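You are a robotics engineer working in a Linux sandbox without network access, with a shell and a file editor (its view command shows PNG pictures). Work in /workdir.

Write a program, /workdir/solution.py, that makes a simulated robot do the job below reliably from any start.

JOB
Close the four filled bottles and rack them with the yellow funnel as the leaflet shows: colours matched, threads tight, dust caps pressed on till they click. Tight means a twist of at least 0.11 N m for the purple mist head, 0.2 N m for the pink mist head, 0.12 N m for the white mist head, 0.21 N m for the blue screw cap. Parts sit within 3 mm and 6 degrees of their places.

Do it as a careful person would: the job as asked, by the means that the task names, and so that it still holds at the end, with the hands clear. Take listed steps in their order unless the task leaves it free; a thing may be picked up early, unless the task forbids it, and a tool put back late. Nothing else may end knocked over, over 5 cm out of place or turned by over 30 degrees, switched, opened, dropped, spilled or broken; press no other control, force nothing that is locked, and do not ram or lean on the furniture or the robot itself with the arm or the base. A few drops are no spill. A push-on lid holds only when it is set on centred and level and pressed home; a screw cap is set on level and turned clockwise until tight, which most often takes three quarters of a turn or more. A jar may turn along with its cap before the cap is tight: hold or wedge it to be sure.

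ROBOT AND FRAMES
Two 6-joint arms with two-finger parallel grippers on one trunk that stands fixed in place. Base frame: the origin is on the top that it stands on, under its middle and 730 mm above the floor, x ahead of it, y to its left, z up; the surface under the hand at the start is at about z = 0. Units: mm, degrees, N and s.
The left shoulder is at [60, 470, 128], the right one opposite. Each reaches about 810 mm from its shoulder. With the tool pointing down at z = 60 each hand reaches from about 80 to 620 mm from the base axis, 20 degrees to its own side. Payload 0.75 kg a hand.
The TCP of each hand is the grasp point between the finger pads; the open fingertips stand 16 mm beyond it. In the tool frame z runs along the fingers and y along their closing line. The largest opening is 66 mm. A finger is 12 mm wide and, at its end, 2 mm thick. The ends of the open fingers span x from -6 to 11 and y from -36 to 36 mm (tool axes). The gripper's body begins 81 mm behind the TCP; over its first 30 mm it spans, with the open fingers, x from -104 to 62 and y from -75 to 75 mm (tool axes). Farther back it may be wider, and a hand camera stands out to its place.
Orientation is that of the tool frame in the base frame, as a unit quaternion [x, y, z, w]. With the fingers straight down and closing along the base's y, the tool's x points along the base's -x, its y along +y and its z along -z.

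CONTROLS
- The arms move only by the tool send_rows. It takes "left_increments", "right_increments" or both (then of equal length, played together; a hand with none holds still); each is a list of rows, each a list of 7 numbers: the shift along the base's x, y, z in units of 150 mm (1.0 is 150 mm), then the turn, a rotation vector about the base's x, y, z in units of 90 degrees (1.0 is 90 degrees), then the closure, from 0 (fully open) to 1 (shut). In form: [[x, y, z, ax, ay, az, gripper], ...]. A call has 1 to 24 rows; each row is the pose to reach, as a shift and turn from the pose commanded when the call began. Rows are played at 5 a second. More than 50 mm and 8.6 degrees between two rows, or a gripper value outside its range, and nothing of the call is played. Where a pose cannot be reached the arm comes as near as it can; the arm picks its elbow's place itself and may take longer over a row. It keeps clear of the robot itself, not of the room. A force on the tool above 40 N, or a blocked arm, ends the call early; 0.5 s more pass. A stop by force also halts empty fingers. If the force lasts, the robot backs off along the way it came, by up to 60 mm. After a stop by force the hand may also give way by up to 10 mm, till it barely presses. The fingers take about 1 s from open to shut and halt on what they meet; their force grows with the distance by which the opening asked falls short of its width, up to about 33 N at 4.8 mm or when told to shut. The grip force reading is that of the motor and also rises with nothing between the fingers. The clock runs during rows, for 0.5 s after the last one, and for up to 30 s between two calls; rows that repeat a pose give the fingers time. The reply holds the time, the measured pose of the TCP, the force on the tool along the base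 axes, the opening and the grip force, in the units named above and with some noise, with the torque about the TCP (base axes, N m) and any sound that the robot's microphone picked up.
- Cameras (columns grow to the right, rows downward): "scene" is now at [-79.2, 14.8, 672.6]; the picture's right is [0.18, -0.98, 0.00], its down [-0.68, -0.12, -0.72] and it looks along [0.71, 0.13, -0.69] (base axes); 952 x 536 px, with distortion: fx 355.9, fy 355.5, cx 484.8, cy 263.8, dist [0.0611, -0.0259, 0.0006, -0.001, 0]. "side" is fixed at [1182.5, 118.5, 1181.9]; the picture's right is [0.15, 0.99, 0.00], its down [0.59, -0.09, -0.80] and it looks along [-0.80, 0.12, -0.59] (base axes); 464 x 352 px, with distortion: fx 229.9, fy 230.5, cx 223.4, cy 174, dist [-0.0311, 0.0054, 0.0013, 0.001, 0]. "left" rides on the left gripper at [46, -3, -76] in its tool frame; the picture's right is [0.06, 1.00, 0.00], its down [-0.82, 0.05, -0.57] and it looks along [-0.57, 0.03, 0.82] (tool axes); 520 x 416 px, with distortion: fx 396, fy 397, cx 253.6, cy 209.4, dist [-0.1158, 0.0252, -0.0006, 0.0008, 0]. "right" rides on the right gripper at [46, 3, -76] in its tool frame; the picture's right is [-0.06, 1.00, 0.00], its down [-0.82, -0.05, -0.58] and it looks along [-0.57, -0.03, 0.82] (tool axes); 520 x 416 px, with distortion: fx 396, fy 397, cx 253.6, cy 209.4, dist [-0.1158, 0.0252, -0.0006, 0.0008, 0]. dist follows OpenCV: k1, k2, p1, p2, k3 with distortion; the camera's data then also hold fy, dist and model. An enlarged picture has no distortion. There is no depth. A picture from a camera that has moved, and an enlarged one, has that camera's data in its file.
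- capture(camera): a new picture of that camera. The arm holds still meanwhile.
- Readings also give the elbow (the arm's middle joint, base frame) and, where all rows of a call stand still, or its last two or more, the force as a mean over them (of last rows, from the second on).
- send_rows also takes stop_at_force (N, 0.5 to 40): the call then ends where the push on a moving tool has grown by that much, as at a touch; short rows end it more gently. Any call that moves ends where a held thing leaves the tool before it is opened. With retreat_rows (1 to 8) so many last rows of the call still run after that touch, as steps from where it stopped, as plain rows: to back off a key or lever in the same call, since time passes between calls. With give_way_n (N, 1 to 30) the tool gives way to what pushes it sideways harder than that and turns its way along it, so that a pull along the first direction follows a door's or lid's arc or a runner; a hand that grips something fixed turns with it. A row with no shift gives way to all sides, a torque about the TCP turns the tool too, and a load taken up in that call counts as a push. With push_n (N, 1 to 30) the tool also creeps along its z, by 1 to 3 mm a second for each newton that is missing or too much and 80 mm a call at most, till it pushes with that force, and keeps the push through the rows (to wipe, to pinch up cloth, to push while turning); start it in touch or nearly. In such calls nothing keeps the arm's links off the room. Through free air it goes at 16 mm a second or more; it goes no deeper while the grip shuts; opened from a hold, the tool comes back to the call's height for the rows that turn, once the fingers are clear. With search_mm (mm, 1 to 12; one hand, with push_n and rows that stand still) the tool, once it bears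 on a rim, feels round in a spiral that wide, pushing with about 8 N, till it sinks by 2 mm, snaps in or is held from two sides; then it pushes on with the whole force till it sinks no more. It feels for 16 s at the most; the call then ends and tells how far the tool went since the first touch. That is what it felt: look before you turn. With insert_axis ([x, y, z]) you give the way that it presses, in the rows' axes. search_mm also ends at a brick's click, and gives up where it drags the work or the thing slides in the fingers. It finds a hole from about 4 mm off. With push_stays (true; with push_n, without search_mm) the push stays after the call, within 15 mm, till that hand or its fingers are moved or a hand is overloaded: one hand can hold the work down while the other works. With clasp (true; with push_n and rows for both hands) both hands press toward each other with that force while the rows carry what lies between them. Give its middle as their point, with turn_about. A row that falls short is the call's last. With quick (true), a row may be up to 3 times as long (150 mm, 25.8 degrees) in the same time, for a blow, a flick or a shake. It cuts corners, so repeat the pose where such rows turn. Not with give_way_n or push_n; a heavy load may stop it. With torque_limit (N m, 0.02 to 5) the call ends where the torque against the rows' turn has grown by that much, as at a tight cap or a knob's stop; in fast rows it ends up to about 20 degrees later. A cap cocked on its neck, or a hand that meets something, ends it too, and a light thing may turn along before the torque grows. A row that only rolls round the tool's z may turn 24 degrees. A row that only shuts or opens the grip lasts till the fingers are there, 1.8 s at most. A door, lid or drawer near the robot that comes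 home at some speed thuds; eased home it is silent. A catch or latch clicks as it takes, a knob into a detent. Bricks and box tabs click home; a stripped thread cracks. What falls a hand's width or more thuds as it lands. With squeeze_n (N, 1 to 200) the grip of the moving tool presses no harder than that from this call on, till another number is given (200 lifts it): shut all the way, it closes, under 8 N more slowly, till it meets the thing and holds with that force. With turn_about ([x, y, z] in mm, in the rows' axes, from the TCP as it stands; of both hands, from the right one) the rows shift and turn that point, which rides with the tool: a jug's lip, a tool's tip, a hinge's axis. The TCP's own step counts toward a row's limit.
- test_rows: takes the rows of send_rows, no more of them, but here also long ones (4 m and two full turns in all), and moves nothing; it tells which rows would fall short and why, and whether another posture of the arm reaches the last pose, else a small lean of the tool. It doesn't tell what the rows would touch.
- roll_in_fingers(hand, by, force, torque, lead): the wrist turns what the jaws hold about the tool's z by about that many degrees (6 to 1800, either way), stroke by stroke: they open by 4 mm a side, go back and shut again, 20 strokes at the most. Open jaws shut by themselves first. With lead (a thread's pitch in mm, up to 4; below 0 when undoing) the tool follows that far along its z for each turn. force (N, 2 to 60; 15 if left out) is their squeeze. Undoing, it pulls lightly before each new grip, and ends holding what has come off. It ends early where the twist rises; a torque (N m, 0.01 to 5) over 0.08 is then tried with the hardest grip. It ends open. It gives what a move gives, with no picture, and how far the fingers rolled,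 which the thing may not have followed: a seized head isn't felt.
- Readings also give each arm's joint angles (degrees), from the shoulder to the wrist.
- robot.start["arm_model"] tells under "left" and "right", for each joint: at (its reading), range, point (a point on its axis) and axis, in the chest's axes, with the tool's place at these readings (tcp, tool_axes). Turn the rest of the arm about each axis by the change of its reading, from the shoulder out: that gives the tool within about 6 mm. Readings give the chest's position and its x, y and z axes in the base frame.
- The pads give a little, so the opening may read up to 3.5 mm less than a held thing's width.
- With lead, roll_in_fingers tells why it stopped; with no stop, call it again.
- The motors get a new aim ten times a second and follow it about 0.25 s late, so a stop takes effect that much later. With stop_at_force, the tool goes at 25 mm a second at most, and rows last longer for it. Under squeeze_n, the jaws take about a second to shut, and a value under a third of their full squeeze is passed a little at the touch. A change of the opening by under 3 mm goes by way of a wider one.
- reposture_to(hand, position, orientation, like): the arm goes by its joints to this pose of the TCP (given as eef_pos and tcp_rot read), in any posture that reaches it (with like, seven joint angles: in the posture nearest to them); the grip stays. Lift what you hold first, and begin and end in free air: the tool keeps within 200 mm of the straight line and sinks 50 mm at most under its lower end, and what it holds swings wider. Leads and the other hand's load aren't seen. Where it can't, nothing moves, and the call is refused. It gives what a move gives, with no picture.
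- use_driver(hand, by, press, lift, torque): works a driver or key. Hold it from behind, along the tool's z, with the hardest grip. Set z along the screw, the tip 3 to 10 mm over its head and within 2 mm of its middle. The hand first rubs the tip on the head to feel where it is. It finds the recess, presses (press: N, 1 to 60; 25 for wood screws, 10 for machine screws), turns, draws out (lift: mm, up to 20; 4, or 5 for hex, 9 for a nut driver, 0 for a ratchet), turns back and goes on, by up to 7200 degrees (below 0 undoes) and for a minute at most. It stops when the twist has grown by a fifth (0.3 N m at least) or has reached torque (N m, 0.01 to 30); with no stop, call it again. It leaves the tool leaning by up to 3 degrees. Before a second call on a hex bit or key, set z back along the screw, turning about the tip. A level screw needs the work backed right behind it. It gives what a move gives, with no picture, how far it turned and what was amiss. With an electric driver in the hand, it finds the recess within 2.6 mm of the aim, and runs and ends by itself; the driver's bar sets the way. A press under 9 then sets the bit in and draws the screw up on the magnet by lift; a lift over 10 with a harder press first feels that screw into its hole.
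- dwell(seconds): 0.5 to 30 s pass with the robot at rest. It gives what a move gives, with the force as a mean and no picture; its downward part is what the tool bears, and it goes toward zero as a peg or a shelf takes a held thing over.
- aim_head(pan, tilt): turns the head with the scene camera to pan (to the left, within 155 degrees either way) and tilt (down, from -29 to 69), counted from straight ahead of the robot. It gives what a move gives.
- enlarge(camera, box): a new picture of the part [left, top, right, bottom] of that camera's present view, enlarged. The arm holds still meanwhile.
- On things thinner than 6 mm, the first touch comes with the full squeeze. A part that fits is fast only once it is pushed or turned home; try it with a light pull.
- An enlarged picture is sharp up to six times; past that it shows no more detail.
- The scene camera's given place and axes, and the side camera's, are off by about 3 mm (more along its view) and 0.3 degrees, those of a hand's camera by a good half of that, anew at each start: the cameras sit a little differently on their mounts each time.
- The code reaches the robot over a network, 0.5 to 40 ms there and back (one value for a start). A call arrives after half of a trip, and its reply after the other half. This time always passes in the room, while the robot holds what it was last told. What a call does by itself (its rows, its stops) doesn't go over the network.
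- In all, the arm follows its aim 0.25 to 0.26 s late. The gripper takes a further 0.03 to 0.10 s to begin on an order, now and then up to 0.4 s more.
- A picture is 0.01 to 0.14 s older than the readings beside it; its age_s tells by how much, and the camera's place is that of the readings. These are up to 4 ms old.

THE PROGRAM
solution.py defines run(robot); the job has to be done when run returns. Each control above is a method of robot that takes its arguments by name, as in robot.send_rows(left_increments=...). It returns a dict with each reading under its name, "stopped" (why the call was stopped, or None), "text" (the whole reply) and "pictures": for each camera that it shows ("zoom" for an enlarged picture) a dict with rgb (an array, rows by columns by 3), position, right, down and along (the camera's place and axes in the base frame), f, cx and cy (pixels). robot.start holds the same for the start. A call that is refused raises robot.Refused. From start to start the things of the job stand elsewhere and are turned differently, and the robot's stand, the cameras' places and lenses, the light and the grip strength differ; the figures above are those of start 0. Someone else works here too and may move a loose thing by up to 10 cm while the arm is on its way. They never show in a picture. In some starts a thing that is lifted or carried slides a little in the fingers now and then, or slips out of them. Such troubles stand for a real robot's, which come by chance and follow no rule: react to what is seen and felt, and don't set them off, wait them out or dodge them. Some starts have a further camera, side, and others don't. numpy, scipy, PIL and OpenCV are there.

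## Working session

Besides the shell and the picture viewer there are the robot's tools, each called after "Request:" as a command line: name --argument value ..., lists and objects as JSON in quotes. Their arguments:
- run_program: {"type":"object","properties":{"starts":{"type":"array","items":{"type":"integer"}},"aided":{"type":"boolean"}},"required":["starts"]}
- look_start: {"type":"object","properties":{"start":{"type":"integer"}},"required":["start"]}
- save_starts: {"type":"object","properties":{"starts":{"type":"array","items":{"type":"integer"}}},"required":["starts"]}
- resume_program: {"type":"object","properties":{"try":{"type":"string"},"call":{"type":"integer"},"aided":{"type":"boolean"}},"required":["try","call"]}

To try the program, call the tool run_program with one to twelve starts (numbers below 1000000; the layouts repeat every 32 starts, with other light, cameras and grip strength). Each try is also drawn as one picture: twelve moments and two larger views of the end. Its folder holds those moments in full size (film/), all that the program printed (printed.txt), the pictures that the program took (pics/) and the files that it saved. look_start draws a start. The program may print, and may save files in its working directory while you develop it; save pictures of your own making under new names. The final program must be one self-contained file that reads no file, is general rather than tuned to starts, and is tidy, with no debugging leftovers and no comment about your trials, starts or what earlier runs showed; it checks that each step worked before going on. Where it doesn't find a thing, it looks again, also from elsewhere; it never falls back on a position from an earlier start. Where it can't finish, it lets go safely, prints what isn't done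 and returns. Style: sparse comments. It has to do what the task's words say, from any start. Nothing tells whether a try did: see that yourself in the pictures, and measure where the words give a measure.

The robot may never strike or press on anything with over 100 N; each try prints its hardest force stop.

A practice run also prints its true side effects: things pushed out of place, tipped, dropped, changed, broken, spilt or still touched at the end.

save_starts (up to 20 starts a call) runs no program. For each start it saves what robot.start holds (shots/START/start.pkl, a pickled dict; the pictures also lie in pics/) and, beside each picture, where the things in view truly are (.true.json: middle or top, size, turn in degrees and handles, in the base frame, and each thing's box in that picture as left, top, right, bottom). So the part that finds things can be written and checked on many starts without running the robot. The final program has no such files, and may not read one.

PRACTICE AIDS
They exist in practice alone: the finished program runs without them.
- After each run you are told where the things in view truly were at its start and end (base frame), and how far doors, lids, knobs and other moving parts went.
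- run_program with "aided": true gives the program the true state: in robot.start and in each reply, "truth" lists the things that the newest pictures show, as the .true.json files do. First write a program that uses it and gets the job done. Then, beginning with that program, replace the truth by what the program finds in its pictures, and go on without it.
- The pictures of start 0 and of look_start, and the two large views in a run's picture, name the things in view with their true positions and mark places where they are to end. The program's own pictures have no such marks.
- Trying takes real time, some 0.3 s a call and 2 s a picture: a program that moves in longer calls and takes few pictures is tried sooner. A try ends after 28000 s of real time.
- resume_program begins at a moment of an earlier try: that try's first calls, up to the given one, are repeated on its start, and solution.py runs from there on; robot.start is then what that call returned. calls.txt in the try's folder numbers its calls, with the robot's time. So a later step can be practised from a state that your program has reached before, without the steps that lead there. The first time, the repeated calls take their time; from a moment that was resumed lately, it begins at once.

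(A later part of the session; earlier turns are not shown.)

```bash
cd /workdir; cat src/50_hands.py
```

```text
# ---------------------------------------------------------------- picking and placing

BACK, LIFT = 45, 32
# The fingertips reach down to 'low' on the part and 'depth' past its axis; they come 'slack' wider than it is.
# A lying cap can also be taken askew, so that it turns between the fingers, or by its ends.
# With a small lift, the part is drawn out from under something.
Hold = collections.namedtuple("Hold", "low width depth squeeze slack cost skew lift", defaults=(0, LIFT))
Plan = collections.namedtuple("Plan", "cost arm hold tilt yaw")
HOLDS = {SLIM: [Hold(32, 32, 12, 28, 15, 0), Hold(50, 32, 12, 28, 13, 12), Hold(80, 18, 7, 28, 15, 30)],
         STOUT: [Hold(32, 38, 12, 28, 15, 0), Hold(51, 38, 12, 28, 13, 12), Hold(82, 18, 7, 28, 15, 30)],
         REFILL: [Hold(66, 54, 12, 28, 12, 0), Hold(88, 54, 12, 28, 12, 12), Hold(127.5, 22, 7, 28, 15, 30)],
         FUNNEL: [Hold(48, 51.5, 8, 18, 14, 0), Hold(48, 51.5, 5, 18, 11, 30, lift=5)],
         HEAD: [Hold(74.5, 21, 7, 20, 15, 0), Hold(74, 21, 3.5, 20, 12, 6)],
         DUST_CAP: [Hold(7, 19, 7, 24, 15, 0), Hold(6, 19, 4, 24, 13, 6), Hold(3, 19, 4, 24, 8, 20),
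                    Hold(5, 19, 4, 24, 14, 40, 25), Hold(5, 19, 4, 24, 14, 40, -25), Hold(5, 22, 4, 24, 10, 30, 90),
                    Hold(6, 19, 4, 24, 11, 50, lift=5)],
         SCREW_CAP: [Hold(3.5, 26, 6, 30, 15, 0), Hold(1.5, 26, 3.5, 30, 13, 6), Hold(1.5, 26, 4, 24, 8, 20),
                     Hold(1.5, 26, 4, 24, 12, 40, 20), Hold(1.5, 26, 4, 24, 12, 40, -20), Hold(1.5, 15, 4, 24, 12, 30, 90),
                     Hold(1.5, 26, 4, 24, 11, 50, lift=5)]}
# Below this opening the fingers have the funnel by its cone, where it can sit askew.
PINCHED = 47.5
YAWS = rad(np.arange(-180, 180, 10))
TILTS = rad(np.arange(-140, 141, 10))


def grasp_pose(p, axis, hold, tilt, yaw):
    R = frame(axis) @ about(2, yaw) @ about(1, tilt) @ DOWN @ about(2, rad(hold.skew))
    height = hold.low + hold.depth * np.maximum(np.cos(tilt), 0) + 6 * np.abs(np.sin(tilt))
    return p + axis * np.asarray(height)[..., None] - R[..., 2] * (16 - hold.depth), R


def opening(hold):
    return hold.width + hold.slack


def back_off(part, hold):
    """How far the hand draws back to be clear of a part."""
    return max(BACK, part.shape.height - hold.low + 6)


class Handler(Finder):
    def pose_costs(self, arm, part, at, R, hold, rise, host=None, margin=1.0):
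        """The cost of having the open hand round a part in each of these poses, and of coming and leaving."""
        cost, joints, gap = np.full(len(at), np.inf), np.zeros((len(at), 6)), opening(hold)
        ok = np.flatnonzero(R[:, 2, 2] < 0.05)
        if len(ok):
            back = R[ok, :, 2] * back_off(part, hold)
            places = at[ok] + np.array([0 * back, -back / 2, -back, 0 * back + UP * rise / 2, 0 * back + UP * rise])
            q, room = arm.joints_for(places, np.broadcast_to(R[ok], places.shape + (3,)))
            room = np.where(np.abs(q - q[0]).max(-1) < rad(60), room, -1).min(0)
            joints[ok] = q[0]
            X, radii = arm_balls(arm, q[0], gap)
            good = (room > rad(2) * margin) & (X[..., 2].min(-1) > margin)
            good &= clearance(X, radii, [part] + [host] * (host is not None), table=False) > 2 * margin - 1
            ok, q, room = ok[good], q[:, good], room[good]
        if len(ok):
            obstacles = self.obstacles(arm, [self.parts[part.name], host])
            X, radii = arm_balls(arm, q, gap)
            free = np.min([clearance(X[..., :TIP_POINTS, :], 0, obstacles, table=False) + 3, arm_room(X),
                           clearance(X[..., TIP_POINTS:, :], radii[TIP_POINTS:], obstacles)], (0, 1))
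            cost[ok] = np.where(free > 3.5 * margin, 120 / np.maximum(free, 1) + 60 / np.degrees(room), np.inf)
        return cost, joints

    def grasp_costs(self, arm, part, hold, rise, host, tilts):
        tilt, yaw = np.meshgrid(tilts, YAWS, indexing="ij")
        at, R = grasp_pose(part.p, part.axis, hold, tilt.ravel(), yaw.ravel())
        cost, q = self.pose_costs(arm, part, at, R, hold, rise, host)
        return cost.reshape(tilt.shape), q.reshape(tilt.shape + (6,))

    def lift_for(self, part, hold):
        berth = self.berth(part)
        return max(berth.rise + 10, LIFT) if berth else hold.lift

    def picks(self, part):
        """For each hand and hold, the tilts at which it can take the part, their costs and the joints."""
        for arm, hold in itertools.product(self.arms, HOLDS[part.shape]):
            if hold.skew and abs(part.axis[2]) > 0.2:
                continue
            tilts = TILTS[np.abs(np.abs(TILTS) - np.pi / 2) < rad(1 if hold.skew == 90 else 25 if hold.skew else 180)]
            cost, q = self.grasp_costs(arm, part, hold, self.lift_for(part, hold), None, tilts)
            k = np.isfinite(cost).any(1)
            if k.any():
                yield arm, hold, tilts[k], cost[k], q[k]

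    def plan(self, part, seat, picks=None):
        """The best way for one hand to take a part to a seat, or None."""
        plans = []
        for arm, hold, tilts, pick, pick_q in self.picks(part) if picks is None else picks:
            place, place_q = self.grasp_costs(arm, part.moved(seat.p, seat.axis), hold._replace(skew=90 * (hold.skew == 90)),
                                              seat.rise + 14, seat.host, tilts)
            slant = np.abs(np.abs(tilts) - np.arccos(seat.axis[2]))
            cost = (pick[:, :, None] + place[:, None] + norm(pick_q[:, :, None] - place_q[:, None]) * 1.5
                    + (slant * 15 + (tilts > 0.2) * 6)[:, None, None] + hold.cost + 20 * part.failed.count(hold))
            t, a, _ = np.unravel_index(cost.argmin(), cost.shape)
            plans.append(Plan(cost.min(), arm, hold, tilts[t], YAWS[a]))
        return min((plan for plan in plans if np.isfinite(plan.cost)), key=lambda plan: plan.cost, default=None)

    def pick(self, part, plan):
        arm, hold = plan.arm, plan.hold
        planned, R = grasp_pose(part.p, part.axis, hold, plan.tilt, plan.yaw)
        back = R[:, 2] * back_off(part, hold)
        self.park(self.other(arm))
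        arm.hold, arm.closure = hold, 1 - opening(hold) / 66
        self.travel(arm, arm.joints_for(planned - back, R)[0])
        self.glance()
        self.confirm(part, self.look(arm))
        p, R = min((grasp_pose(part.p, part.axis, hold, plan.tilt, yaw) for yaw in rad(np.arange(360))),
                   key=lambda pose: norm(turn_of(pose[1] @ R.T)))
        if norm(p - planned) > 9:
            raise Trouble("the %s has shifted" % part.name)
        near = p - back + R[:, 2] * (17 if part.shape.opaque else 0)
        self.glide(arm, near, R)
        self.settle(arm, near, R, hold.slack / 10, 2)
        self.glide(arm, p - R[:, 2] * 2, R, 60)
        self.settle(arm, p, R, 1.0, 3)
        if norm(arm.pose()[0] - p) > 4:
            part.failed.append(hold)
            raise Trouble("the fingers did not get round the %s" % part.name)
        self.fingers(arm, 0, squeeze_n=hold.squeeze)
        gap = arm.gap
        if not -4.5 < gap - hold.width < 3:
            raise Lost("the fingers did not close on the %s" % part.name)
        (p, R), lift = arm.pose(), self.lift_for(part, hold)
        arm.origin = self.berth(part) or Seat(part.p, axis=part.axis)
        axis = unit(part.axis @ R * ((0, 1, 0) if hold.skew == 90 else (1, 0, 1)))
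        arm.held, arm.grip = part, ((part.middle() - p) @ R * (1, 0, 1) - axis * part.shape.middle, axis)
        self.glide(arm, p + UP * lift, R, 50)
        if self.check_grip(arm, self.look(arm)) > 6 or abs(arm.gap - gap) > 2.5:
            self.lower(arm, p, R, np.linspace(lift, 0, 11)[1:])
            self.let_go(arm)
            part.p, part.axis = arm.origin.p, arm.origin.axis
            self.withdraw(arm, part)
            raise Trouble("the %s slid in the fingers" % part.name)
        if lift < LIFT:
            self.glide(arm, p + UP * lift - back, R, 50)

    def check_grip(self, arm, view):
        """Measures how the part sits in the fingers; gives how far it has slid since the last look."""
        part, (p, R) = arm.held, arm.pose()
        pinch = (p + R[:, 2] * 8 - part.p) @ part.axis
        sights, most = self.sights(part, [view], 30), 10 if part.shape is DUST_CAP else 30
        askew = 24 if part.shape is FUNNEL and arm.gap < PINCHED else 0
        slide, aside, tip, lean = vec(*itertools.product(
            np.arange(-3 - askew, 15 + part.shape.height / 4 - askew, 3), range(-6, 7, 3),
            rad(range(-most, most + 1, 5)), rad(range(-askew, askew + 1, 8)))).T
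        axis = turn(R[:, 1] * tip[:, None] + R[:, 0] * lean[:, None]) @ part.axis
        foot = part.at(pinch) - axis * pinch - UP * slide[:, None] + np.cross(UP, R[:, 1]) * aside[:, None]
        paint = self.paint_score(part, foot, axis, sights, 2, 60)[0]
        prior = looseness((2.5, 1.5, 2.5), (1 + askew / 5, 5, 1), R)
        fits = [self.refine(part, sights, looseness((1.5, 1.5, 1.5), (0.7, 1.5, 0.7), R), pinch, (2.5, 1.5, 1, 0.6))]
        fits += [self.refine(part.moved(foot[k], axis[k]), sights, prior, pinch + slide[k] * part.axis[2], (2.5, 1.5, 1, 0.6))
                 for k in best_apart(paint, np.c_[slide, aside, tip * 30, lean * 30], 5, 12)]
        fit = max(fits, key=lambda fit: quality(fit) * 1.3 + 0.1 if fit is fits[0] else
                  quality(fit) * (angle_between(fit.part.axis, part.axis) < most + 5))
        self.dbg = fit, fits  # DEV
        if quality(fit) < 0.55:
            return 0.0
        slid = norm(fit.part.middle() - part.middle())
        arm.grip = (fit.part.p - p) @ R, fit.part.axis @ R
        self.carry_along(arm)
        return slid

    def place_pose(self, arm, seat, R):
        """The tool poses, nearest to the orientations R, that have the held part on a seat."""
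        R = swing(R @ arm.grip[1], seat.axis) @ R
        return seat.p - R @ arm.grip[0], R

    def aim(self, arm, seat_of, R):
        """Looks at the held part and at what it goes on; gives the tool's pose with the part seated."""
        view = self.look(arm)
        self.check_grip(arm, view)
        self.align()
        host = seat_of().host
        if host is not None:
            sights = [(view, things + [arm.held]) for view, things in self.sights(host, [view])]
            fit = self.refine(host, sights, looseness((1.2, 1.2, 0.5), (0.3, 0.3, 1)), host.shape.height, (2, 1.2, 0.8))
            if fit.edges > 0.4:
                host.p, host.axis = fit.part.p, UP
        return self.place_pose(arm, seat_of(), R)

    def lower(self, arm, p, R, heights):
        """Goes down by stages till something bears; gives the height that is left."""
        for height in heights:
            stopped = self.straight(arm, p + UP * height, R, 50)
            if stopped or arm.pose()[0][2] - p[2] > height + 1.5 and arm.force[2] > 5:
                break
        return arm.pose()[0][2] - p[2]

    def put(self, arm, seat_of):
        """Sets the held part on its seat and keeps hold of it."""
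        part, seat = arm.held, seat_of()
        at, R = self.place_pose(arm, seat, arm.pose()[1])
        at, R = self.place_pose(arm, seat, turn(YAWS[:, None] * seat.axis) @ R)
        cost, q = self.pose_costs(arm, part.moved(seat.p, seat.axis), at, R, arm.hold, seat.rise + 14, seat.host, 0.3)
        k = np.argmin(cost + norm(q - arm.q) * 1.5)
        if not np.isfinite(cost[k]):
            raise Trouble("the %s cannot be set down as it is held" % part.name)
        self.travel(arm, arm.joints_for(at[k] + UP * (seat.rise + 14), R[k])[0])
        self.glance()
        p, R = self.aim(arm, seat_of, R[k])
        threaded = seat.host is not None and part.name in TIGHT
        mouth = seat.rise
        if part.shape is HEAD:
            self.hover(arm, p + UP * (mouth + 4), R, 1.5)
            mouth = NECK if seat.host else 0
            self.glide(arm, p + UP * (mouth + 14), R, 60)
            p, R = self.aim(arm, seat_of, R)
        for attempt in range(9):
            aside = about(2, attempt * 2.1)[:, 0] * 1.2 * (attempt > 1)
            if self.hook_on(arm, seat, p + aside, R, attempt) if threaded else self.drop_in(arm, mouth, p + aside, R):
                return
            self.glide(arm, p + UP * (mouth + 14), R, 60)
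            p, R = self.aim(arm, seat_of, R)
        raise Misfit("the %s does not go onto its seat" % part.name)

    def drop_in(self, arm, mouth, p, R):
        """Lowers the held part through a mouth at this height over its seat; tells whether it went in."""
        funnel = arm.held.shape is FUNNEL
        probe = 7.5 if funnel else 10
        self.hover(arm, p + UP * (mouth + 3.5), R, (0.6, 0.6, 1.5) if mouth else 1.5)
        if mouth > 12 and self.lower(arm, p, R, [mouth - probe]) > mouth - 0.6 * probe:
            return False
        return (self.lower(arm, p, R, [-0.5]) < max(3.5, mouth - 10)
                and (not funnel or self.check_grip(arm, self.look(arm)) < 8))

    def hook_on(self, arm, seat, p, R, attempt):
        """Hooks the low edge of a tipped cap behind its neck, draws it against the neck and sets it level.
        A cap that bears on the neck drags it along, so the draw is by the first joint, which keeps the height.
        The cap is tipped no farther than a dip tube has room in the bottle."""
        part, stem, way = arm.held, seat.rise - NECK, (-1) ** attempt
        rim = arm.grip[0] + arm.grip[1] * stem
        mouth = p + R @ rim + UP * NECK
        outward = (mouth - arm.shoulder) * (1, 1, 0)
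        side = np.cross(UP, unit(outward)) * way
        tip = min(np.arcsin((seat.host.shape.radius - 2.3) / 72), rad(16))
        dip = (part.shape.radius - 1) * np.sin(tip)

        def pose(out, up, tipped=tip):
            Q = turn(np.cross(UP, side) * tipped) @ R
            return mouth + side * out + UP * up - Q @ rim, Q

        q, room = arm.joints_for(*pose(0, 0))
        if room < rad(1) or self.hand_room(arm, q, arm.gap, self.obstacles(arm, [seat.host])) < 1:
            return False
        for up, within in (dip + 2.5, 1.2), (dip * (0.3, 0.6, 0.45, 0.1)[attempt % 4], (1.6, 1.6, dip / 4)):
            self.glide(arm, *pose(4.5, up), 60)
            self.settle(arm, *pose(4.5, up), within, 4, rim)
        draw = ((part.at(stem) - mouth) @ side + 4.5) / norm(outward)
        if (self.follow(arm, joint_line(arm.q, arm.q - np.eye(6)[0] * way * draw, 2), 15)
                or self.straight(arm, *pose(-3.5, -4.5, tip / 2), 20, free=False)):
            return False
        return (part.at(stem) - mouth)[2] < -0.7 and self.lower(arm, p, R, [0]) < 3

    def hover(self, arm, p, R, within):
        self.glide(arm, p, R, 80)
        self.settle(arm, p, R, within, 5, arm.grip[0])

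    def let_go(self, arm):
        """Takes the load off the arm, then opens."""
        if abs(arm.force[2]) > 4:
            self.bear(arm, np.zeros(3))
        arm.held = None
        self.fingers(arm, opening(arm.hold))

    def withdraw(self, arm, part):
        p, R = arm.pose()
        self.glide(arm, p - R[:, 2] * back_off(part, arm.hold), R)
```

```bash
cd /workdir; cat src/60_job.py src/99_run.py
```

```text
# ---------------------------------------------------------------- the job

STEPS = [["purple-banded bottle", "pink-banded bottle", "white-banded bottle", "refill bottle"], ["yellow funnel"],
         [colour + " mist head" for colour in COLOURS], ["blue screw cap"], [colour + " dust cap" for colour in COLOURS]]
CAPS = DUST_CAP, SCREW_CAP
# Degrees that the wrist rolls to either side and that a thread runs freely; its lead in mm a degree.
WRIST, FREE_RUN, LEAD = 165, {HEAD: 480, SCREW_CAP: 390}, 3 / 360


class Job(Handler):
    def free_places(self, part, count):
        """Free places on the mat, the roomiest first."""
        places = vec(*[self.board.point(x, y, 8) for x in (-45, -20, 10, 40) for y in range(-180, 181, 20)
                       if x < 0 or y > 70])
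        others = [thing for thing in self.neighbours(part) if thing is not self.rack]
        free = clearance(places[:, None] + UP * vec(45, 90)[:, None], 0, others, 150, False) - part.shape.radius
        worth = np.where(free > 10, free - 0.1 * norm(places - part.p), -np.inf)
        return places[best_apart(worth, places, 60, count)]

    def standing_seats(self, part, count=6):
        if part.shape in HANGING:
            return [seat for seat in self.stand_holes(part) if part.shape.radius <
                    min(thing.distance(seat.p * (1, 1, 0) + UP * 125) for thing in self.neighbours(part))]
        return [Seat(p) for p in self.free_places(part, count)]

    def lying_seats(self, part):
        for place, heading in itertools.product(self.free_places(part, 4), rad([90, 135, 45, 180, 225, 270, 0, 315])):
            axis = about(2, heading)[:, 0]
            yield Seat(self.resting(part.shape, place, axis), axis=axis)

    def first_plan(self, part, seats, then=lambda part: True):
        """The first of the seats that a hand can take the part to, and from which the next move can be made."""
        picks = list(self.picks(part))
        for seat in seats if picks else ():
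            plan = self.plan(part, seat, picks)
            if plan and then(part.moved(seat.p, seat.axis)):
                return plan, seat
        return None

    def set_aside(self, part, plan, seat):
        self.pick(part, plan)
        self.put(plan.arm, lambda: seat)
        self.let_go(plan.arm)
        part.p, part.axis = seat.p, seat.axis
        part.ends_known = False
        self.withdraw(plan.arm, part)
        self.confirm(part, self.look(plan.arm))

    def stand_up(self, cap):
        """Stands a cap that lies or is upside down on its open end; tells whether that could be done."""
        for _ in range(6):
            if not cap.ends_known and (cap.shape is SCREW_CAP or abs(cap.axis[2]) < 0.6):
                self.tell_ends(cap)
            if angle_between(cap.axis, UP) < 50:
                return True
            way = (self.first_plan(cap, self.standing_seats(cap))
                   or self.first_plan(cap, self.lying_seats(cap), lambda c: self.first_plan(c, self.standing_seats(c, 2))))
            if way is None:
                return False
            self.set_aside(cap, *way)
        return False

    def bring(self, part):
        """Takes a part to its seat; gives the hand, which still holds it."""
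        if part.shape in CAPS and not self.stand_up(part):
            raise Trouble("no hand can stand the %s up" % part.name)
        plan = self.plan(part, self.seat(part))
        if plan is None:
            way = self.first_plan(part, self.standing_seats(part), lambda moved: self.plan(moved, self.seat(part)))
            if way is None:
                raise Trouble("no hand can take the %s" % part.name)
            self.set_aside(part, *way)
            return self.bring(part)
        self.pick(part, plan)
        self.put(plan.arm, lambda: self.seat(part))
        return plan.arm

    def install(self, part):
        """Brings a part to its seat, unless it is there, makes it fast and checks it."""
        self.heard = ""
        if not self.seated(part):
            part.turned, part.fast = 0.0, False
            arm = self.bring(part)
        elif part.shape in SINK and not part.fast:
            arm = self.come_over(self.nearer_arm(part.p), part)
        else:
            self.done.add(part)
            return
        if part.shape is DUST_CAP:
            self.press_home(arm)
        self.let_go(arm)
        part.p, part.axis = self.home(part), UP
        if part.name in TIGHT:
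            arm = self.come_over(arm, part)
            self.screw(arm, part)
        self.withdraw(arm, part)
        part.fast |= part.shape is DUST_CAP and self.clicked()
        self.glance()
        self.confirm(part, self.look(arm))
        if not self.seated(part):
            raise Lost("the %s is not on its seat" % part.name)
        if part.shape in SINK and not part.fast:
            raise Trouble("the %s is not fast" % part.name)
        self.done.add(part)
        self.align()

    def clicked(self):
        return max(self.heard.rfind("snap"), self.heard.rfind("click")) > self.heard.rfind("pop")

    def press_home(self, arm):
        if arm.held is None:
            self.fingers(arm, 0, squeeze_n=arm.hold.squeeze)
        for force in 8, 13, 18, 23, 28:
            self.bear(arm, -UP * force)
            if self.clicked():
                return

    def screwing_pose(self, arm, part, roll):
        """The tool's pose over a cap on its neck, with the last joint at this angle, and the room to its limits."""
        foot = self.seat(part).p - UP * min(part.turned * LEAD, SINK[part.shape])
        p, R = grasp_pose(foot, UP, HOLDS[part.shape][0], 0.0, 0.0)
        q = arm.joints_for(p, R)[0]
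        q, room = arm.joints_for(p, about(2, q[5] - rad(roll)) @ R)
        return arm.true(q) + (room,)

    def come_over(self, arm, part):
        """Brings an open hand, pointing down, round a cap on its neck; gives that hand."""
        hold = HOLDS[part.shape][0]
        p, R, room = self.screwing_pose(arm, part, 0)
        near = norm(arm.pose()[0] - p) < 20
        if not near or angle_between(arm.pose()[1][:, 2], -UP) > 4:
            if near:
                self.withdraw(arm, part)
            if room < rad(3):
                arm = self.other(arm)
            self.park(self.other(arm))
            arm.closure = 1 - opening(hold) / 66
            p, R, room = self.screwing_pose(arm, part, -WRIST)
            self.travel(arm, arm.joints_for(p + UP * BACK, R)[0])
            self.look(arm)
            self.glide(arm, *self.screwing_pose(arm, part, -WRIST)[:2], 60)
        arm.hold = hold
        return arm

    def stroke(self, arm, part, lean):
        """Turns a cap as far as the wrist goes or till it is tight, and tells whether it is. The bottle is
        kept from turning along by a press and, near the thread's end, by leaning it till it jams in its hole."""
        bottle, need = self.seat(part).host, TIGHT[part.name]

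        def level():
            p, R = arm.pose()
            return np.r_[centre[:2], p[2]], swing(R[:, 2], -UP) @ R

        def turn_to(angle, step):
            return self.roll(arm, angle, step, (angle - np.degrees(arm.q[5])) * LEAD, torque_limit=need + 0.04)

        self.roll(arm, -WRIST)
        centre = self.screwing_pose(arm, part, 0)[0]
        self.settle(arm, centre, level()[1], 1.2)
        self.fingers(arm, 0, squeeze_n=200 if need > 0.15 else 24)
        if abs(arm.gap - arm.hold.width + 1) > 3:
            raise Lost("the fingers did not close on the %s" % part.name)
        self.bear(arm, -UP * 16)
        free = min(FREE_RUN[part.shape] - part.turned, 2 * WRIST)
        tight = free > 20 and turn_to(free - WRIST, 22)
        if not tight and arm.q[5] < rad(WRIST - 60):
            T = turn(self.rack.R[:, 0] * rad(lean if bottle.shape is REFILL else -lean))
            (p, R), pivot = level(), bottle.at(8)
            self.bear(arm, -UP * 15, arm.joints_for(pivot + T @ (p - pivot), T @ R)[0])
            while not tight and arm.q[5] < rad(WRIST - 20):
                tight = turn_to(min(np.degrees(arm.q[5]) + 160, WRIST), 8)
        part.turned += np.degrees(arm.q[5]) + WRIST
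        if tight and part.turned < FREE_RUN[part.shape] / 2:
            self.roll(arm, -WRIST)
            part.turned, tight = 0, False
        self.straight(arm, *level(), 60, free=False)
        self.let_go(arm)
        return tight

    def screw(self, arm, part):
        """Screws a cap down. The last stroke ends early enough for the open hand to roll on, which frees
        a fingertip that clings to the cap."""
        for lean in 7, 7, 8, 8.5, 9, 9, 9:
            part.fast = bool(self.stroke(arm, part, lean))
            if part.fast and arm.q[5] < rad(WRIST - 80):
                break
        for angle in WRIST, 0, WRIST, -WRIST:
            self.roll(arm, angle)
            if norm(self.relocate(part, self.look(arm)).part.p - part.p) < 3.5:
                break

    def set_down(self, arm):
        """Stands what a hand holds on a safe place, or else lays it on the mat as it is held."""
        part, (p, R) = arm.held, arm.pose()
        sunk = [seat.p[2] + seat.rise + 14 - part.p[2] for seat in self.berths(part) if norm((seat.p - part.p)[:2]) < 25]
        self.straight(arm, p + UP * max(sunk + [1]), R, 60)
        for seat in self.standing_seats(part)[:2] + [arm.origin]:
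            try:
                return self.put(arm, lambda: seat)
            except Trouble:
                if arm.held is None:
                    raise
        place = [*self.free_places(part, 1), arm.origin.p][0]
        skin = np.vstack([finger_points(arm.gap), part.shape.skin @ frame(arm.grip[1]).T + arm.grip[0]]) @ R.T
        p = place - UP * skin[:, 2].min()
        self.travel(arm, arm.joints_for(p + UP * 100, R)[0])
        self.lower(arm, p, R, [25, 12, 6, 1])

    def free_hands(self, part):
        for arm in self.arms:
            if arm.held:
                self.set_down(arm)
            if arm.hold and arm.gap < opening(arm.hold) - 3:
                self.let_go(arm)
            if arm.hold and arm.pose()[0][2] < 200:
                self.withdraw(arm, part)

    def recover(self, part, trouble):
        """Frees the hands after a mishap, and finds the part again if it was lost.
        A dust cap that did not fit may be upside down; taken to be so, it is laid down and looked at."""
        lost, misfit, part.ends_known = isinstance(trouble, Lost), isinstance(trouble, Misfit), False
        for _ in range(3):
            print(trouble)
            try:
                self.free_hands(part)
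                break
            except Trouble as another:
                trouble, lost = another, lost or isinstance(another, Lost)
        else:
            raise trouble
        if lost:
            self.find(part)
        elif misfit and part.shape is DUST_CAP:
            part.p, part.axis = part.at(part.shape.height), -part.axis

    def persist(self, action, parts):
        """Does the action to all the parts; one that fails is taken up again after the others."""
        waiting, mishaps = list(parts), 0
        while waiting:
            part = waiting.pop(0)
            try:
                action(part)
            except Trouble as trouble:
                self.recover(part, trouble)
                waiting.append(part)
                mishaps += 1
                if mishaps > 4 + len(parts):
                    raise Trouble("the %s could not be put in place" % part.name)

    def inspect(self):
        """Looks at the rack from two sides, and takes up again what does not show in its place."""
        views = [view for y in (-70, 60) for view in self.looks_at(self.rack.point(0, y, 70), 300, vec(-0.3, -0.25, 1), self.right)]
        for part in self.wanted:
            fit = self.refit(part, self.sights(part, views))
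            if fit.seen > 0.5 and quality(fit) < 0.4:
                self.find(part)
                if not self.seated(part):
                    self.done.discard(part)

    def work(self):
        self.survey()
        for _ in range(2):
            for step in STEPS:
                for cap in self.wanted:
                    if cap.shape in CAPS and cap not in self.done and angle_between(cap.axis, UP) > 50:
                        self.persist(self.stand_up, [cap])
                self.persist(self.install, [self.parts[name] for name in step if self.parts[name] not in self.done])
            self.inspect()
            if len(self.done) == len(self.wanted):
                break

    def leave(self):
        """Lets go of everything and takes the hands away."""
        for arm in self.arms:
            try:
                self.free_hands(arm.held or self.wanted[0])
                self.park(arm)
            except Trouble as trouble:
                print(trouble)


def run(robot):
    job = Job(robot)
    try:
        job.work()
    except Trouble as trouble:
        print(trouble)
    job.leave()
    left = [part.name for part in job.wanted if part not in job.done]
    print("Not done: " + ", ".join(left) if left else "All four bottles are closed and racked with the funnel.")
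```

```bash
cd /workdir; cat src/30_bot.py; cat dev/xc.py dev/xa.py dev/cl.py
```

```text
# ---------------------------------------------------------------- moving

LEVERS = vec(450, 450, 330, 200, 200, 70)


def line(p0, R0, p1, R1, step=8.0):
    w = turn_of(R1 @ R0.T)
    k = np.linspace(0, 1, int(max(norm(p1 - p0) / step, norm(w) / rad(step / 3))) + 2)[1:, None]
    return p0 + (p1 - p0) * k, turn(w * k) @ R0


def joint_line(a, b, step=15.0):
    return a + (b - a) * np.linspace(0, 1, int(norm((b - a) * LEVERS) / step) + 2)[1:, None]


class Mover:
    """The robot's controls in terms of true poses, and paths that keep clear of what is known."""

    def __init__(self, robot):
        self.robot = robot
        self.reply = robot.start
        self.left, self.right = self.arms = [Arm(name, robot.start) for name in ("left", "right")]
        self.rack, self.board, self.leaflet = make_rack(), make_board(), make_leaflet()
        self.fixtures = [self.rack, self.board]
        self.furniture = [post(0, 0, 55, 700)] + [post(*arm.shoulder[:2], r, h) for arm in self.arms
                                                  for r, h in ((110, 45), (62, 150))]
        self.wanted = [Part(name, shape) for name, shape in WANTED]
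        self.parts = {part.name: part for part in self.wanted + [Part(name, shape) for name, shape in BYSTANDERS]}
        self.done = set()
        self.scene, self.casts = None, {}
        self.heard = ""
        self.random = np.random.default_rng(0)

    def call(self, control, **arguments):
        try:
            reply = getattr(self.robot, control)(**arguments)
        except self.robot.Refused as refusal:
            raise Trouble("%s was refused: %s" % (control, refusal))
        self.reply = {**self.reply, **reply}
        for arm in self.arms:
            arm.read(self.reply)
            if arm.held:
                self.carry_along(arm)
        self.heard += reply["text"]
        return reply

    def carry_along(self, arm):
        p, R = arm.pose()
        arm.held.p, arm.held.axis = p + R @ arm.grip[0], R @ arm.grip[1]

    def other(self, arm):
        return self.left if arm is self.right else self.right

    def send(self, arm, commands, **options):
        """Plays joint commands as rows; gives the reason for a stop, if any."""
        for part in np.array_split(np.array(commands), -(-len(commands) // 24)):
            p0, R0 = arm.chain(arm.command)[:2]
            p, R = arm.chain(part)[:2]
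            w = turn_of(R @ R0.T)
            for k in range(1, len(w)):
                other_way = w[k] - 2 * np.pi * unit(w[k])
                if norm(other_way - w[k - 1]) < norm(w[k] - w[k - 1]):
                    w[k] = other_way
            rows = np.c_[(p - p0) / 150, w / (np.pi / 2), np.full(len(p), arm.closure)]
            stopped = self.call("send_rows", **{arm.name + "_increments": rows.tolist()}, **options)["stopped"]
            arm.command = part[-1]
            if stopped:
                arm.sense_command()
            if arm.held and (arm.gap < 4 or "left the tool" in str(stopped)):
                part, arm.held = arm.held, None
                raise Lost("the %s has slipped out of the fingers" % part.name)
            if stopped:
                return stopped
        return None

    def follow(self, arm, path, speed=200.0, rest=True, free=True, **options):
        """Moves along joint readings, leading each joint by its friction; at rest the lead is taken back."""
        path = np.vstack([arm.q, path])
        stick, droop = arm.give(path)
        lead, run = [np.clip((arm.command + droop[0] - arm.q) / stick[0], -0.99, 0.99)], np.zeros(6)
        for change in np.diff(path, axis=0):
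            run = np.where(run * change < 0, change, run + change)
            lead.append(np.where(np.abs(run) * LEVERS > 0.3, np.sign(run), lead[-1]))
        commands = path + lead * stick - droop
        commands[0] = arm.command
        p, R = arm.chain(commands)[:2]
        cost = np.maximum(norm(np.diff(p, axis=0)) / min(speed / 5, 45),
                          norm(turn_of(R[1:] @ flip(R[:-1]))) / rad(min(2 + speed / 25, 8)))
        along = np.r_[0, np.cumsum(cost + 1e-6)]
        count = int(np.ceil(along[-1]))
        marks = np.linspace(0, 1, count + 1)[1:] if count < 3 else np.arange(0.5, count + 1).clip(0, count) / count
        rows = list(np.array([np.interp(marks * along[-1], along, c) for c in commands.T]).T)
        if rest:
            rows += [rows[-1], rows[-1] - lead[-1] * stick[-1]]
        stopped = self.send(arm, rows, **options)
        if free and not stopped and (not rest or abs(arm.force[2]) < 5):
            moved = np.abs(lead[-1]) == 1
            short = (path[-1] - arm.q) * lead[-1]
            if rest and np.abs(path - path[0]).max() < rad(8):
                turned = moved & (lead[-1] * arm.heading < 0)
                arm.stickiness = np.clip(arm.stickiness + turned * (0.15 * short / stick[-1]).clip(-0.1, 0.1), 0.6, 1.6)
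            arm.command = arm.command - moved * short * lead[-1]
            arm.heading = np.where(moved, lead[-1], arm.heading)
        return stopped

    def straight(self, arm, p, R, speed=120.0, **options):
        path, room = arm.joints_for(*line(*arm.pose(), p, R))
        if room[-1] < 0 or np.abs(np.diff(np.vstack([arm.q, path]), axis=0)).max() > rad(25):
            raise Trouble("the %s hand cannot move straight there" % arm.name)
        return self.follow(arm, path, speed, **options)

    def glide(self, arm, p, R, speed=120.0, **options):
        """A straight move that should meet nothing."""
        stopped = self.straight(arm, p, R, speed, **options)
        if stopped:
            raise Trouble("the %s hand was stopped: %s" % (arm.name, stopped))

    def settle(self, arm, p, R, within=0.8, tries=4, beyond=np.zeros(3)):
        """Corrects the pose with the fewest joints, till the tool's point 'beyond' is within the tolerances."""
        weight = np.r_[np.min(within) / np.broadcast_to(within, 3), 50, 50, 50]
        for _ in range(tries):
            now_p, now_R = arm.pose()
            miss = np.r_[p - now_p + (R - now_R) @ beyond, turn_of(R @ now_R.T)] * weight
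            if norm(miss[:3]) < np.min(within) and norm(miss[3:]) < 1:
                break
            near_p, near_R = arm.true(arm.q + np.diag(1 / LEVERS))
            J = (np.c_[near_p - now_p + (near_R - now_R) @ beyond, turn_of(near_R @ now_R.T)] * weight).T
            used = vec(*itertools.product((0, 1), repeat=6))[1:]
            steps = apply(np.linalg.pinv(J * used[:, None], 1e-3), miss)
            cost = norm(steps @ J.T - miss) ** 2 + used @ vec(0.15, 0.3, 0.2, 0.1, 0.1, 0.02) + 0.01 * norm(steps) ** 2
            self.follow(arm, [arm.q + steps[cost.argmin()] / LEVERS])

    def bear(self, arm, push, q=None, rows=2):
        """Has the tool push with this force (none: relax) where it is, or at the readings q."""
        arm.sense_command()
        q = arm.q if q is None else q
        aim = q - arm.give(q)[1] + arm.strain(q, push)
        ramp = arm.command + (aim - arm.command) * np.linspace(0, 1, rows + 1)[1:, None]
        return self.send(arm, list(ramp) + [aim])

    def roll(self, arm, to, step=22.0, sink=0.0, **options):
        """Turns the last joint to an angle (degrees) while the tool sinks along its axis."""
        p, R = arm.chain(arm.q)[:2]
        change = arm.solve(p + R[:, 2] * sink, R)[0] - arm.q
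        change[5] = rad(to) - arm.command[5]
        k = np.linspace(0, 1, int(abs(change[5]) / rad(step)) + 2)[1:, None]
        return self.send(arm, arm.command + change * k, **options)

    def fingers(self, arm, gap, **options):
        arm.closure = float(np.clip(1 - gap / 66, 0, 1))
        self.send(arm, [arm.command], **options)

    def placed(self):
        return [part for part in self.parts.values() if part.p is not None]

    def obstacles(self, arm, skip=()):
        other = self.other(arm)
        known = self.fixtures + [self.leaflet] + self.furniture + self.placed()
        return [k for k in known if k not in skip and k is not arm.held] + [Balls(*arm_balls(other, other.q, other.gap))]

    def hand_room(self, arm, q, gap, obstacles):
        X, radii = arm_balls(arm, q, gap)
        return np.minimum(clearance(X, radii, obstacles), arm_room(X))

    def load_room(self, arm, q, obstacles):
        p, R = arm.true(q)
        skin = arm.held.shape.skin @ frame(arm.grip[1]).T + arm.grip[0]
        return clearance(p[..., None, :] + skin @ flip(R), 0, obstacles)

    def route(self, arm, goal):
        """A clear way through joint space, on which a held bottle stays upright."""
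        obstacles = self.obstacles(arm)
        gap = max(arm.gap, 66 * (1 - arm.closure))
        ends = np.array([arm.q, goal])
        end_p, end_R = arm.true(ends)

        def room(q):
            free = self.hand_room(arm, q, gap, obstacles)
            if arm.held is None:
                return free
            tilt, allowed = (angle_between(apply(R, arm.grip[1]), UP) for R in (arm.true(q)[1], end_R))
            spills = (not arm.held.shape.opaque) & (tilt > max(15, allowed.max() + 2))
            return np.where(spills, -9, np.minimum(free, self.load_room(arm, q, obstacles)))

        end_room = room(ends)
        for want, count in (20, 120), (12, 400), (6, 800):
            nodes = self.waypoints(arm, ends, count)
            nodes = np.vstack([ends, nodes[room(nodes) > want][:20 + count // 6]])
            spans = (nodes - nodes[:, None]) * LEVERS
            cost = norm(spans) + 80
            clear = np.eye(len(nodes), dtype=bool)
            for _ in range(count // 3):
                length, after = dijkstra(cost, indices=1, return_predecessors=True)
                if length[0] > 1e5:
                    break
                way = [0]
                while way[-1] != 1:
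                    way.append(after[way[-1]])
                for a, b in zip(way, way[1:]):
                    if not clear[a, b]:
                        q = joint_line(nodes[a], nodes[b], want + 4)
                        needed = end_room - 1 + 0.12 * norm(arm.true(q)[0][:, None] - end_p)
                        spare = room(q) - np.minimum(needed.min(1), want)
                        clear[a, b] = spare.min() >= 0
                        if not clear[a, b]:
                            to_bad = ((q[spare.argmin()] - nodes) * LEVERS)[:, None]
                            k = (np.sum(to_bad * spans, -1) / (norm(spans) ** 2 + 1e-9)).clip(0, 1)
                            cost[(norm(to_bad - spans * k[..., None]) < min(1 - 2 * spare.min(), 50)) & ~clear] = 1e6
                            break
                else:
                    return nodes[way]
        raise Trouble("no clear way for the %s hand" % arm.name)

    def waypoints(self, arm, ends, count):
        """Joints for poses above both ends, and for random ones between them."""
        k = np.r_[np.arange(24)[:, None] % 2, self.random.uniform(-0.2, 1.2, (count, 1)).clip(0, 1)]
        p, R = arm.true(ends[0] + (ends[1] - ends[0]) * k)
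        spread = self.random.uniform(0.1, 1, k.shape) * (np.arange(len(k)) >= 24)[:, None]
        p = p + self.random.normal((0, 0, 90), (90, 90, 60), p.shape) * spread
        lifts = np.tile(np.repeat([35, 70, 105, 140, 190, 250], 2), 2)[:, None]
        p[:24] += lifts * (UP + unit((arm.shoulder - p[:24]) * (1, 1, 0)) * np.repeat([0, 0.4], 12)[:, None])
        if arm.held is not None and not arm.held.shape.opaque:
            R[24:] = swing(apply(R[24:], arm.grip[1]), UP) @ R[24:]
        q, room = arm.joints_for(p, turn(self.random.normal(0, (0.15, 0.15, 0.5), p.shape) * spread) @ R)
        return q[room > 0]

    def travel(self, arm, goal, rest=True):
        way = self.route(arm, goal)
        for k in range(1, len(way)):
            stopped = self.follow(arm, joint_line(arm.q, way[k]), 220, rest and k == len(way) - 1)
            if stopped:
                raise Trouble("the %s hand was stopped on its way: %s" % (arm.name, stopped))

    def parking(self, arm):
        return arm.shoulder + vec(220, np.sign(arm.shoulder[1]) * 30, 200)

    def fold(self, arm):
        """Parks by the joints, which also works from a posture with the elbow stretched."""
        p = self.parking(arm)
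        like = np.insert(np.degrees(arm.solve(p, DOWN)[0]), 2, 0)
        self.call("reposture_to", hand=arm.name, position=p.tolist(), orientation=[0, 1, 0, 0], like=like.tolist())
        arm.sense_command()

    def park(self, arm):
        p = self.parking(arm)
        if norm(arm.pose()[0] - p) > 40:
            self.travel(arm, arm.joints_for(p, DOWN)[0], rest=False)


class X(Tr):
    LIMIT=1500
    def tr(s,*names):
        return ' '.join('%s%s t%d y%d'%(n.split()[1][0],r1(s.robot.truth[n]['centre'],0),s.robot.truth[n]['tilt'],s.robot.truth[n]['yaw']) for n in names)
    def rim_pose(s,arm,c,axis,R):
        R=swing(R@arm.grip[1],axis)@R
        return c-R@(arm.grip[0]+arm.grip[1]*72*(arm.held.shape is HEAD)),R
    def swoop(s,arm,mouth,R,side,tilt,out,dip,sweep):
        P=arm.held; r=P.shape.radius-1.1; T=rad(tilt); H=s.seat(P).host
        pose=lambda o,d,t: s.rim_pose(arm,mouth+side*o-UP*d,UP*np.cos(t)+side*np.sin(t),R)
        def rep():
            c=P.at(72*(P.shape is HEAD))-mouth
            return '(%.1f %.1f %.1f F%.0f bt%d)'%(c@side,c@np.cross(UP,side),c[2],arm.force[2],s.robot.truth[H.name]['tilt'])
        p,Q=pose(out,-(r*np.sin(T)+2),T); s.glide(arm,p,Q,60); s.settle(arm,p,Q,0.8,2,arm.grip[0]+arm.grip[1]*72*(P.shape is HEAD)); o=[rep()]
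        d=0.33*r*np.sin(T)+dip
        s.straight(arm,*pose(out,d,T),30,free=False); o.append(rep())
        s.straight(arm,*pose(-sweep,d+2.0,T*0.8),20,free=False); o.append(rep())
        if (P.at(72*(P.shape is HEAD))-mouth)[2]<-0.8 or True:
            s.straight(arm,*pose(0,5,0),20,free=False); o.append(rep())
        return ' '.join(o)
    def trials(s,P,n):
        pl=s.plan(P,s.seat(P)); s.pick(P,pl); arm=pl.arm; seat=s.seat(P); H=seat.host
        at,R=s.place_pose(arm,seat,arm.pose()[1]); at,R=s.place_pose(arm,seat,turn(YAWS[:,None]*UP)@R)
        cost,q=s.pose_costs(arm,P.moved(seat.p,UP),at,R,arm.hold,seat.rise+14,H,0.3); k=np.argmin(cost+norm(q-arm.q)*1.5)
        s.travel(arm,arm.joints_for(at[k]+UP*(seat.rise+14),R[k])[0]); so=lambda:s.seat(P)
        p,R=s.aim(arm,so,R[k])
        if P.shape is HEAD:
            s.hover(arm,p+UP*(seat.rise+4),R,1.5); s.glide(arm,p+UP*21.5,R,60); p,R=s.aim(arm,so,R)
        g=np.random.default_rng(int(s.rack.p[0]*1000)%9999)
        for i in range(n+6):
            e=about(2,g.uniform(0,7))[:,0]*g.choice([0.8,1.5,2.0])*(i<n)
            tilt=g.choice([7,10] if P.shape is HEAD else [10,14]); dip=g.choice([0.3,1.2]); sweep=g.choice([2.5,4.5])
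            side=unit(np.cross(R[:,1],UP))*g.choice([-1,1])
            o=s.swoop(arm,H.at(H.shape.height)+e,R,side,tilt,2.2,dip,sweep)
            T=s.robot.truth; dz=T[P.name]['centre'][2]-P.shape.height/2+72*(P.shape is HEAD)-H.shape.height-8
            s.say('TRIAL',P.name[:4],'e %.1f %.1f'%(e@side,e@np.cross(UP,side)),'tilt',tilt,'dip',dip,'sw',sweep,'OK' if dz<-2.6 else 'NO','dz %.1f'%dz,o)
            if i>=n-1 and dz<-2.6: break
            s.glide(arm,p+UP*21.5,R,60); p,R=s.aim(arm,so,R)
        s.straight(arm,p,R,30); s.let_go(arm); P.p=s.seat(P).p
        return arm
    def grips(s,arm,P,variants):
        H=s.seat(P).host; names=(H.name,P.name); w=HOLDS[P.shape][0].width
        P0,R,room=s.screwing_pose(arm,P,0)
        if angle_between(arm.pose()[1][:,2],-UP)>4: s.withdraw(arm,P); s.glide(arm,*[s.screwing_pose(arm,P,np.degrees(arm.q[5]))[:2]][0])
        level=lambda: swing(arm.pose()[1][:,2],-UP)@arm.pose()[1]
        s.roll(arm,-120); s.settle(arm,P0,level(),1.0)
        gaps=[]
        for f in 5,10,15,20,25,200:
            s.fingers(arm,0,squeeze_n=f); gaps.append(arm.gap)
        s.say('GAPS',P.name,gaps)
        s.fingers(arm,0,squeeze_n=20); s.bear(arm,-UP*12); s.roll(arm,-60,22,0.5); s.bear(arm,np.zeros(3)); s.fingers(arm,w+13)
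        sunk=0.5
        for i,(dz,f) in enumerate(variants):
            Pq=P0+UP*(dz-sunk)
            s.roll(arm,-120+(i%3)*100); s.settle(arm,Pq,level(),0.8); s.fingers(arm,0,squeeze_n=f); g0=arm.gap; z0=arm.pose()[0][2]
            s.bear(arm,-UP*15)
            side=s.rack.R[:,1]*(-1 if H.shape is REFILL else 1); pivot=H.at(8); T=turn(np.cross(UP,side)*rad(7)); Pz=Pq*(1,1,0)+UP*arm.pose()[0][2]
            s.bear(arm,-UP*15,arm.joints_for(pivot+T@(Pz-pivot),T@level())[0])
            s.roll(arm,np.degrees(arm.q[5])+30,10,0.25); sunk+=0.25; a=s.tr(*names); g1=arm.gap; z1=arm.pose()[0][2]
            s.straight(arm,Pq,level(),60,free=False); s.bear(arm,np.zeros(3)); b=vec(*s.robot.truth[P.name]['centre'])
            s.fingers(arm,w+13); d=norm((vec(*s.robot.truth[P.name]['centre'])-b)[:2]); t=s.robot.truth[H.name]['tilt']
            s.say('GRIP',P.name[:4],'dz',dz,'f',f,'gap',g0,g1,'slid %.1f'%(z0-z1),'HOOK' if d>2.9 and t>=3 else 'free','d %.0f t%d'%(d,t),a)
        s.roll(arm,0); s.withdraw(arm,P)
    def work(s):
        s.survey()
        for n in 'purple-banded bottle','refill bottle': s.persist(s.install,s.parts[n])
        P=s.parts['purple mist head']; arm=s.trials(P,9); s.grips(arm,P,[(0,200),(11.5,200),(0,22),(6,200)]*2)
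        P=s.parts['blue screw cap']; arm=s.trials(P,8); s.grips(arm,P,[(0,200),(-5,200),(0,20),(5,200)]*2)
def run(robot): trace(robot,X)
class X(Tr):
    LIMIT=4500
def run(robot): trace(robot,X)
import pickle,sys,glob,numpy as np,re
for run in sorted(glob.glob('runs/02[4-9]_*')+glob.glob('runs/03*_*')):
    try: L=open(run+'/out.txt').read().split('\n'); st,log,ex=pickle.load(open(run+'/log.pkl','rb'))
    except Exception: continue
    name=None;out=[]
    for l in L:
        if 'SCREW' in l: name=l.split('SCREW ')[1].split()[0]; out.append(name[:3]+':')
        m=re.search(r'^(\d+)\|.*stroke (\d+) (TIGHT)? *\[(.*?)\] t(\d+) y(-?\d+)',l)
        if m:
            c=int(m[1]); key={'blue':'refill'}.get(name,name+'-banded')
            def tr(i):
                t=[x for x in log[i-1][2].get('truth',[]) if x['name'].startswith(key) and 'bottle' in x['name']]
                return t and t[0]
            k=c+1
            while k<=len(log) and log[k-1][0]!='send_rows': k+=1
            a,b=tr(c),k<=len(log) and tr(k)
            if a and b: out.append('%s t%d>%d%s'%('T' if m[3] else 's',a['tilt'],b['tilt'],'*' if b['tilt']>=2 or a['tilt']>=3 else ''))
    if out: print(run[5:],' '.join(out))
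```

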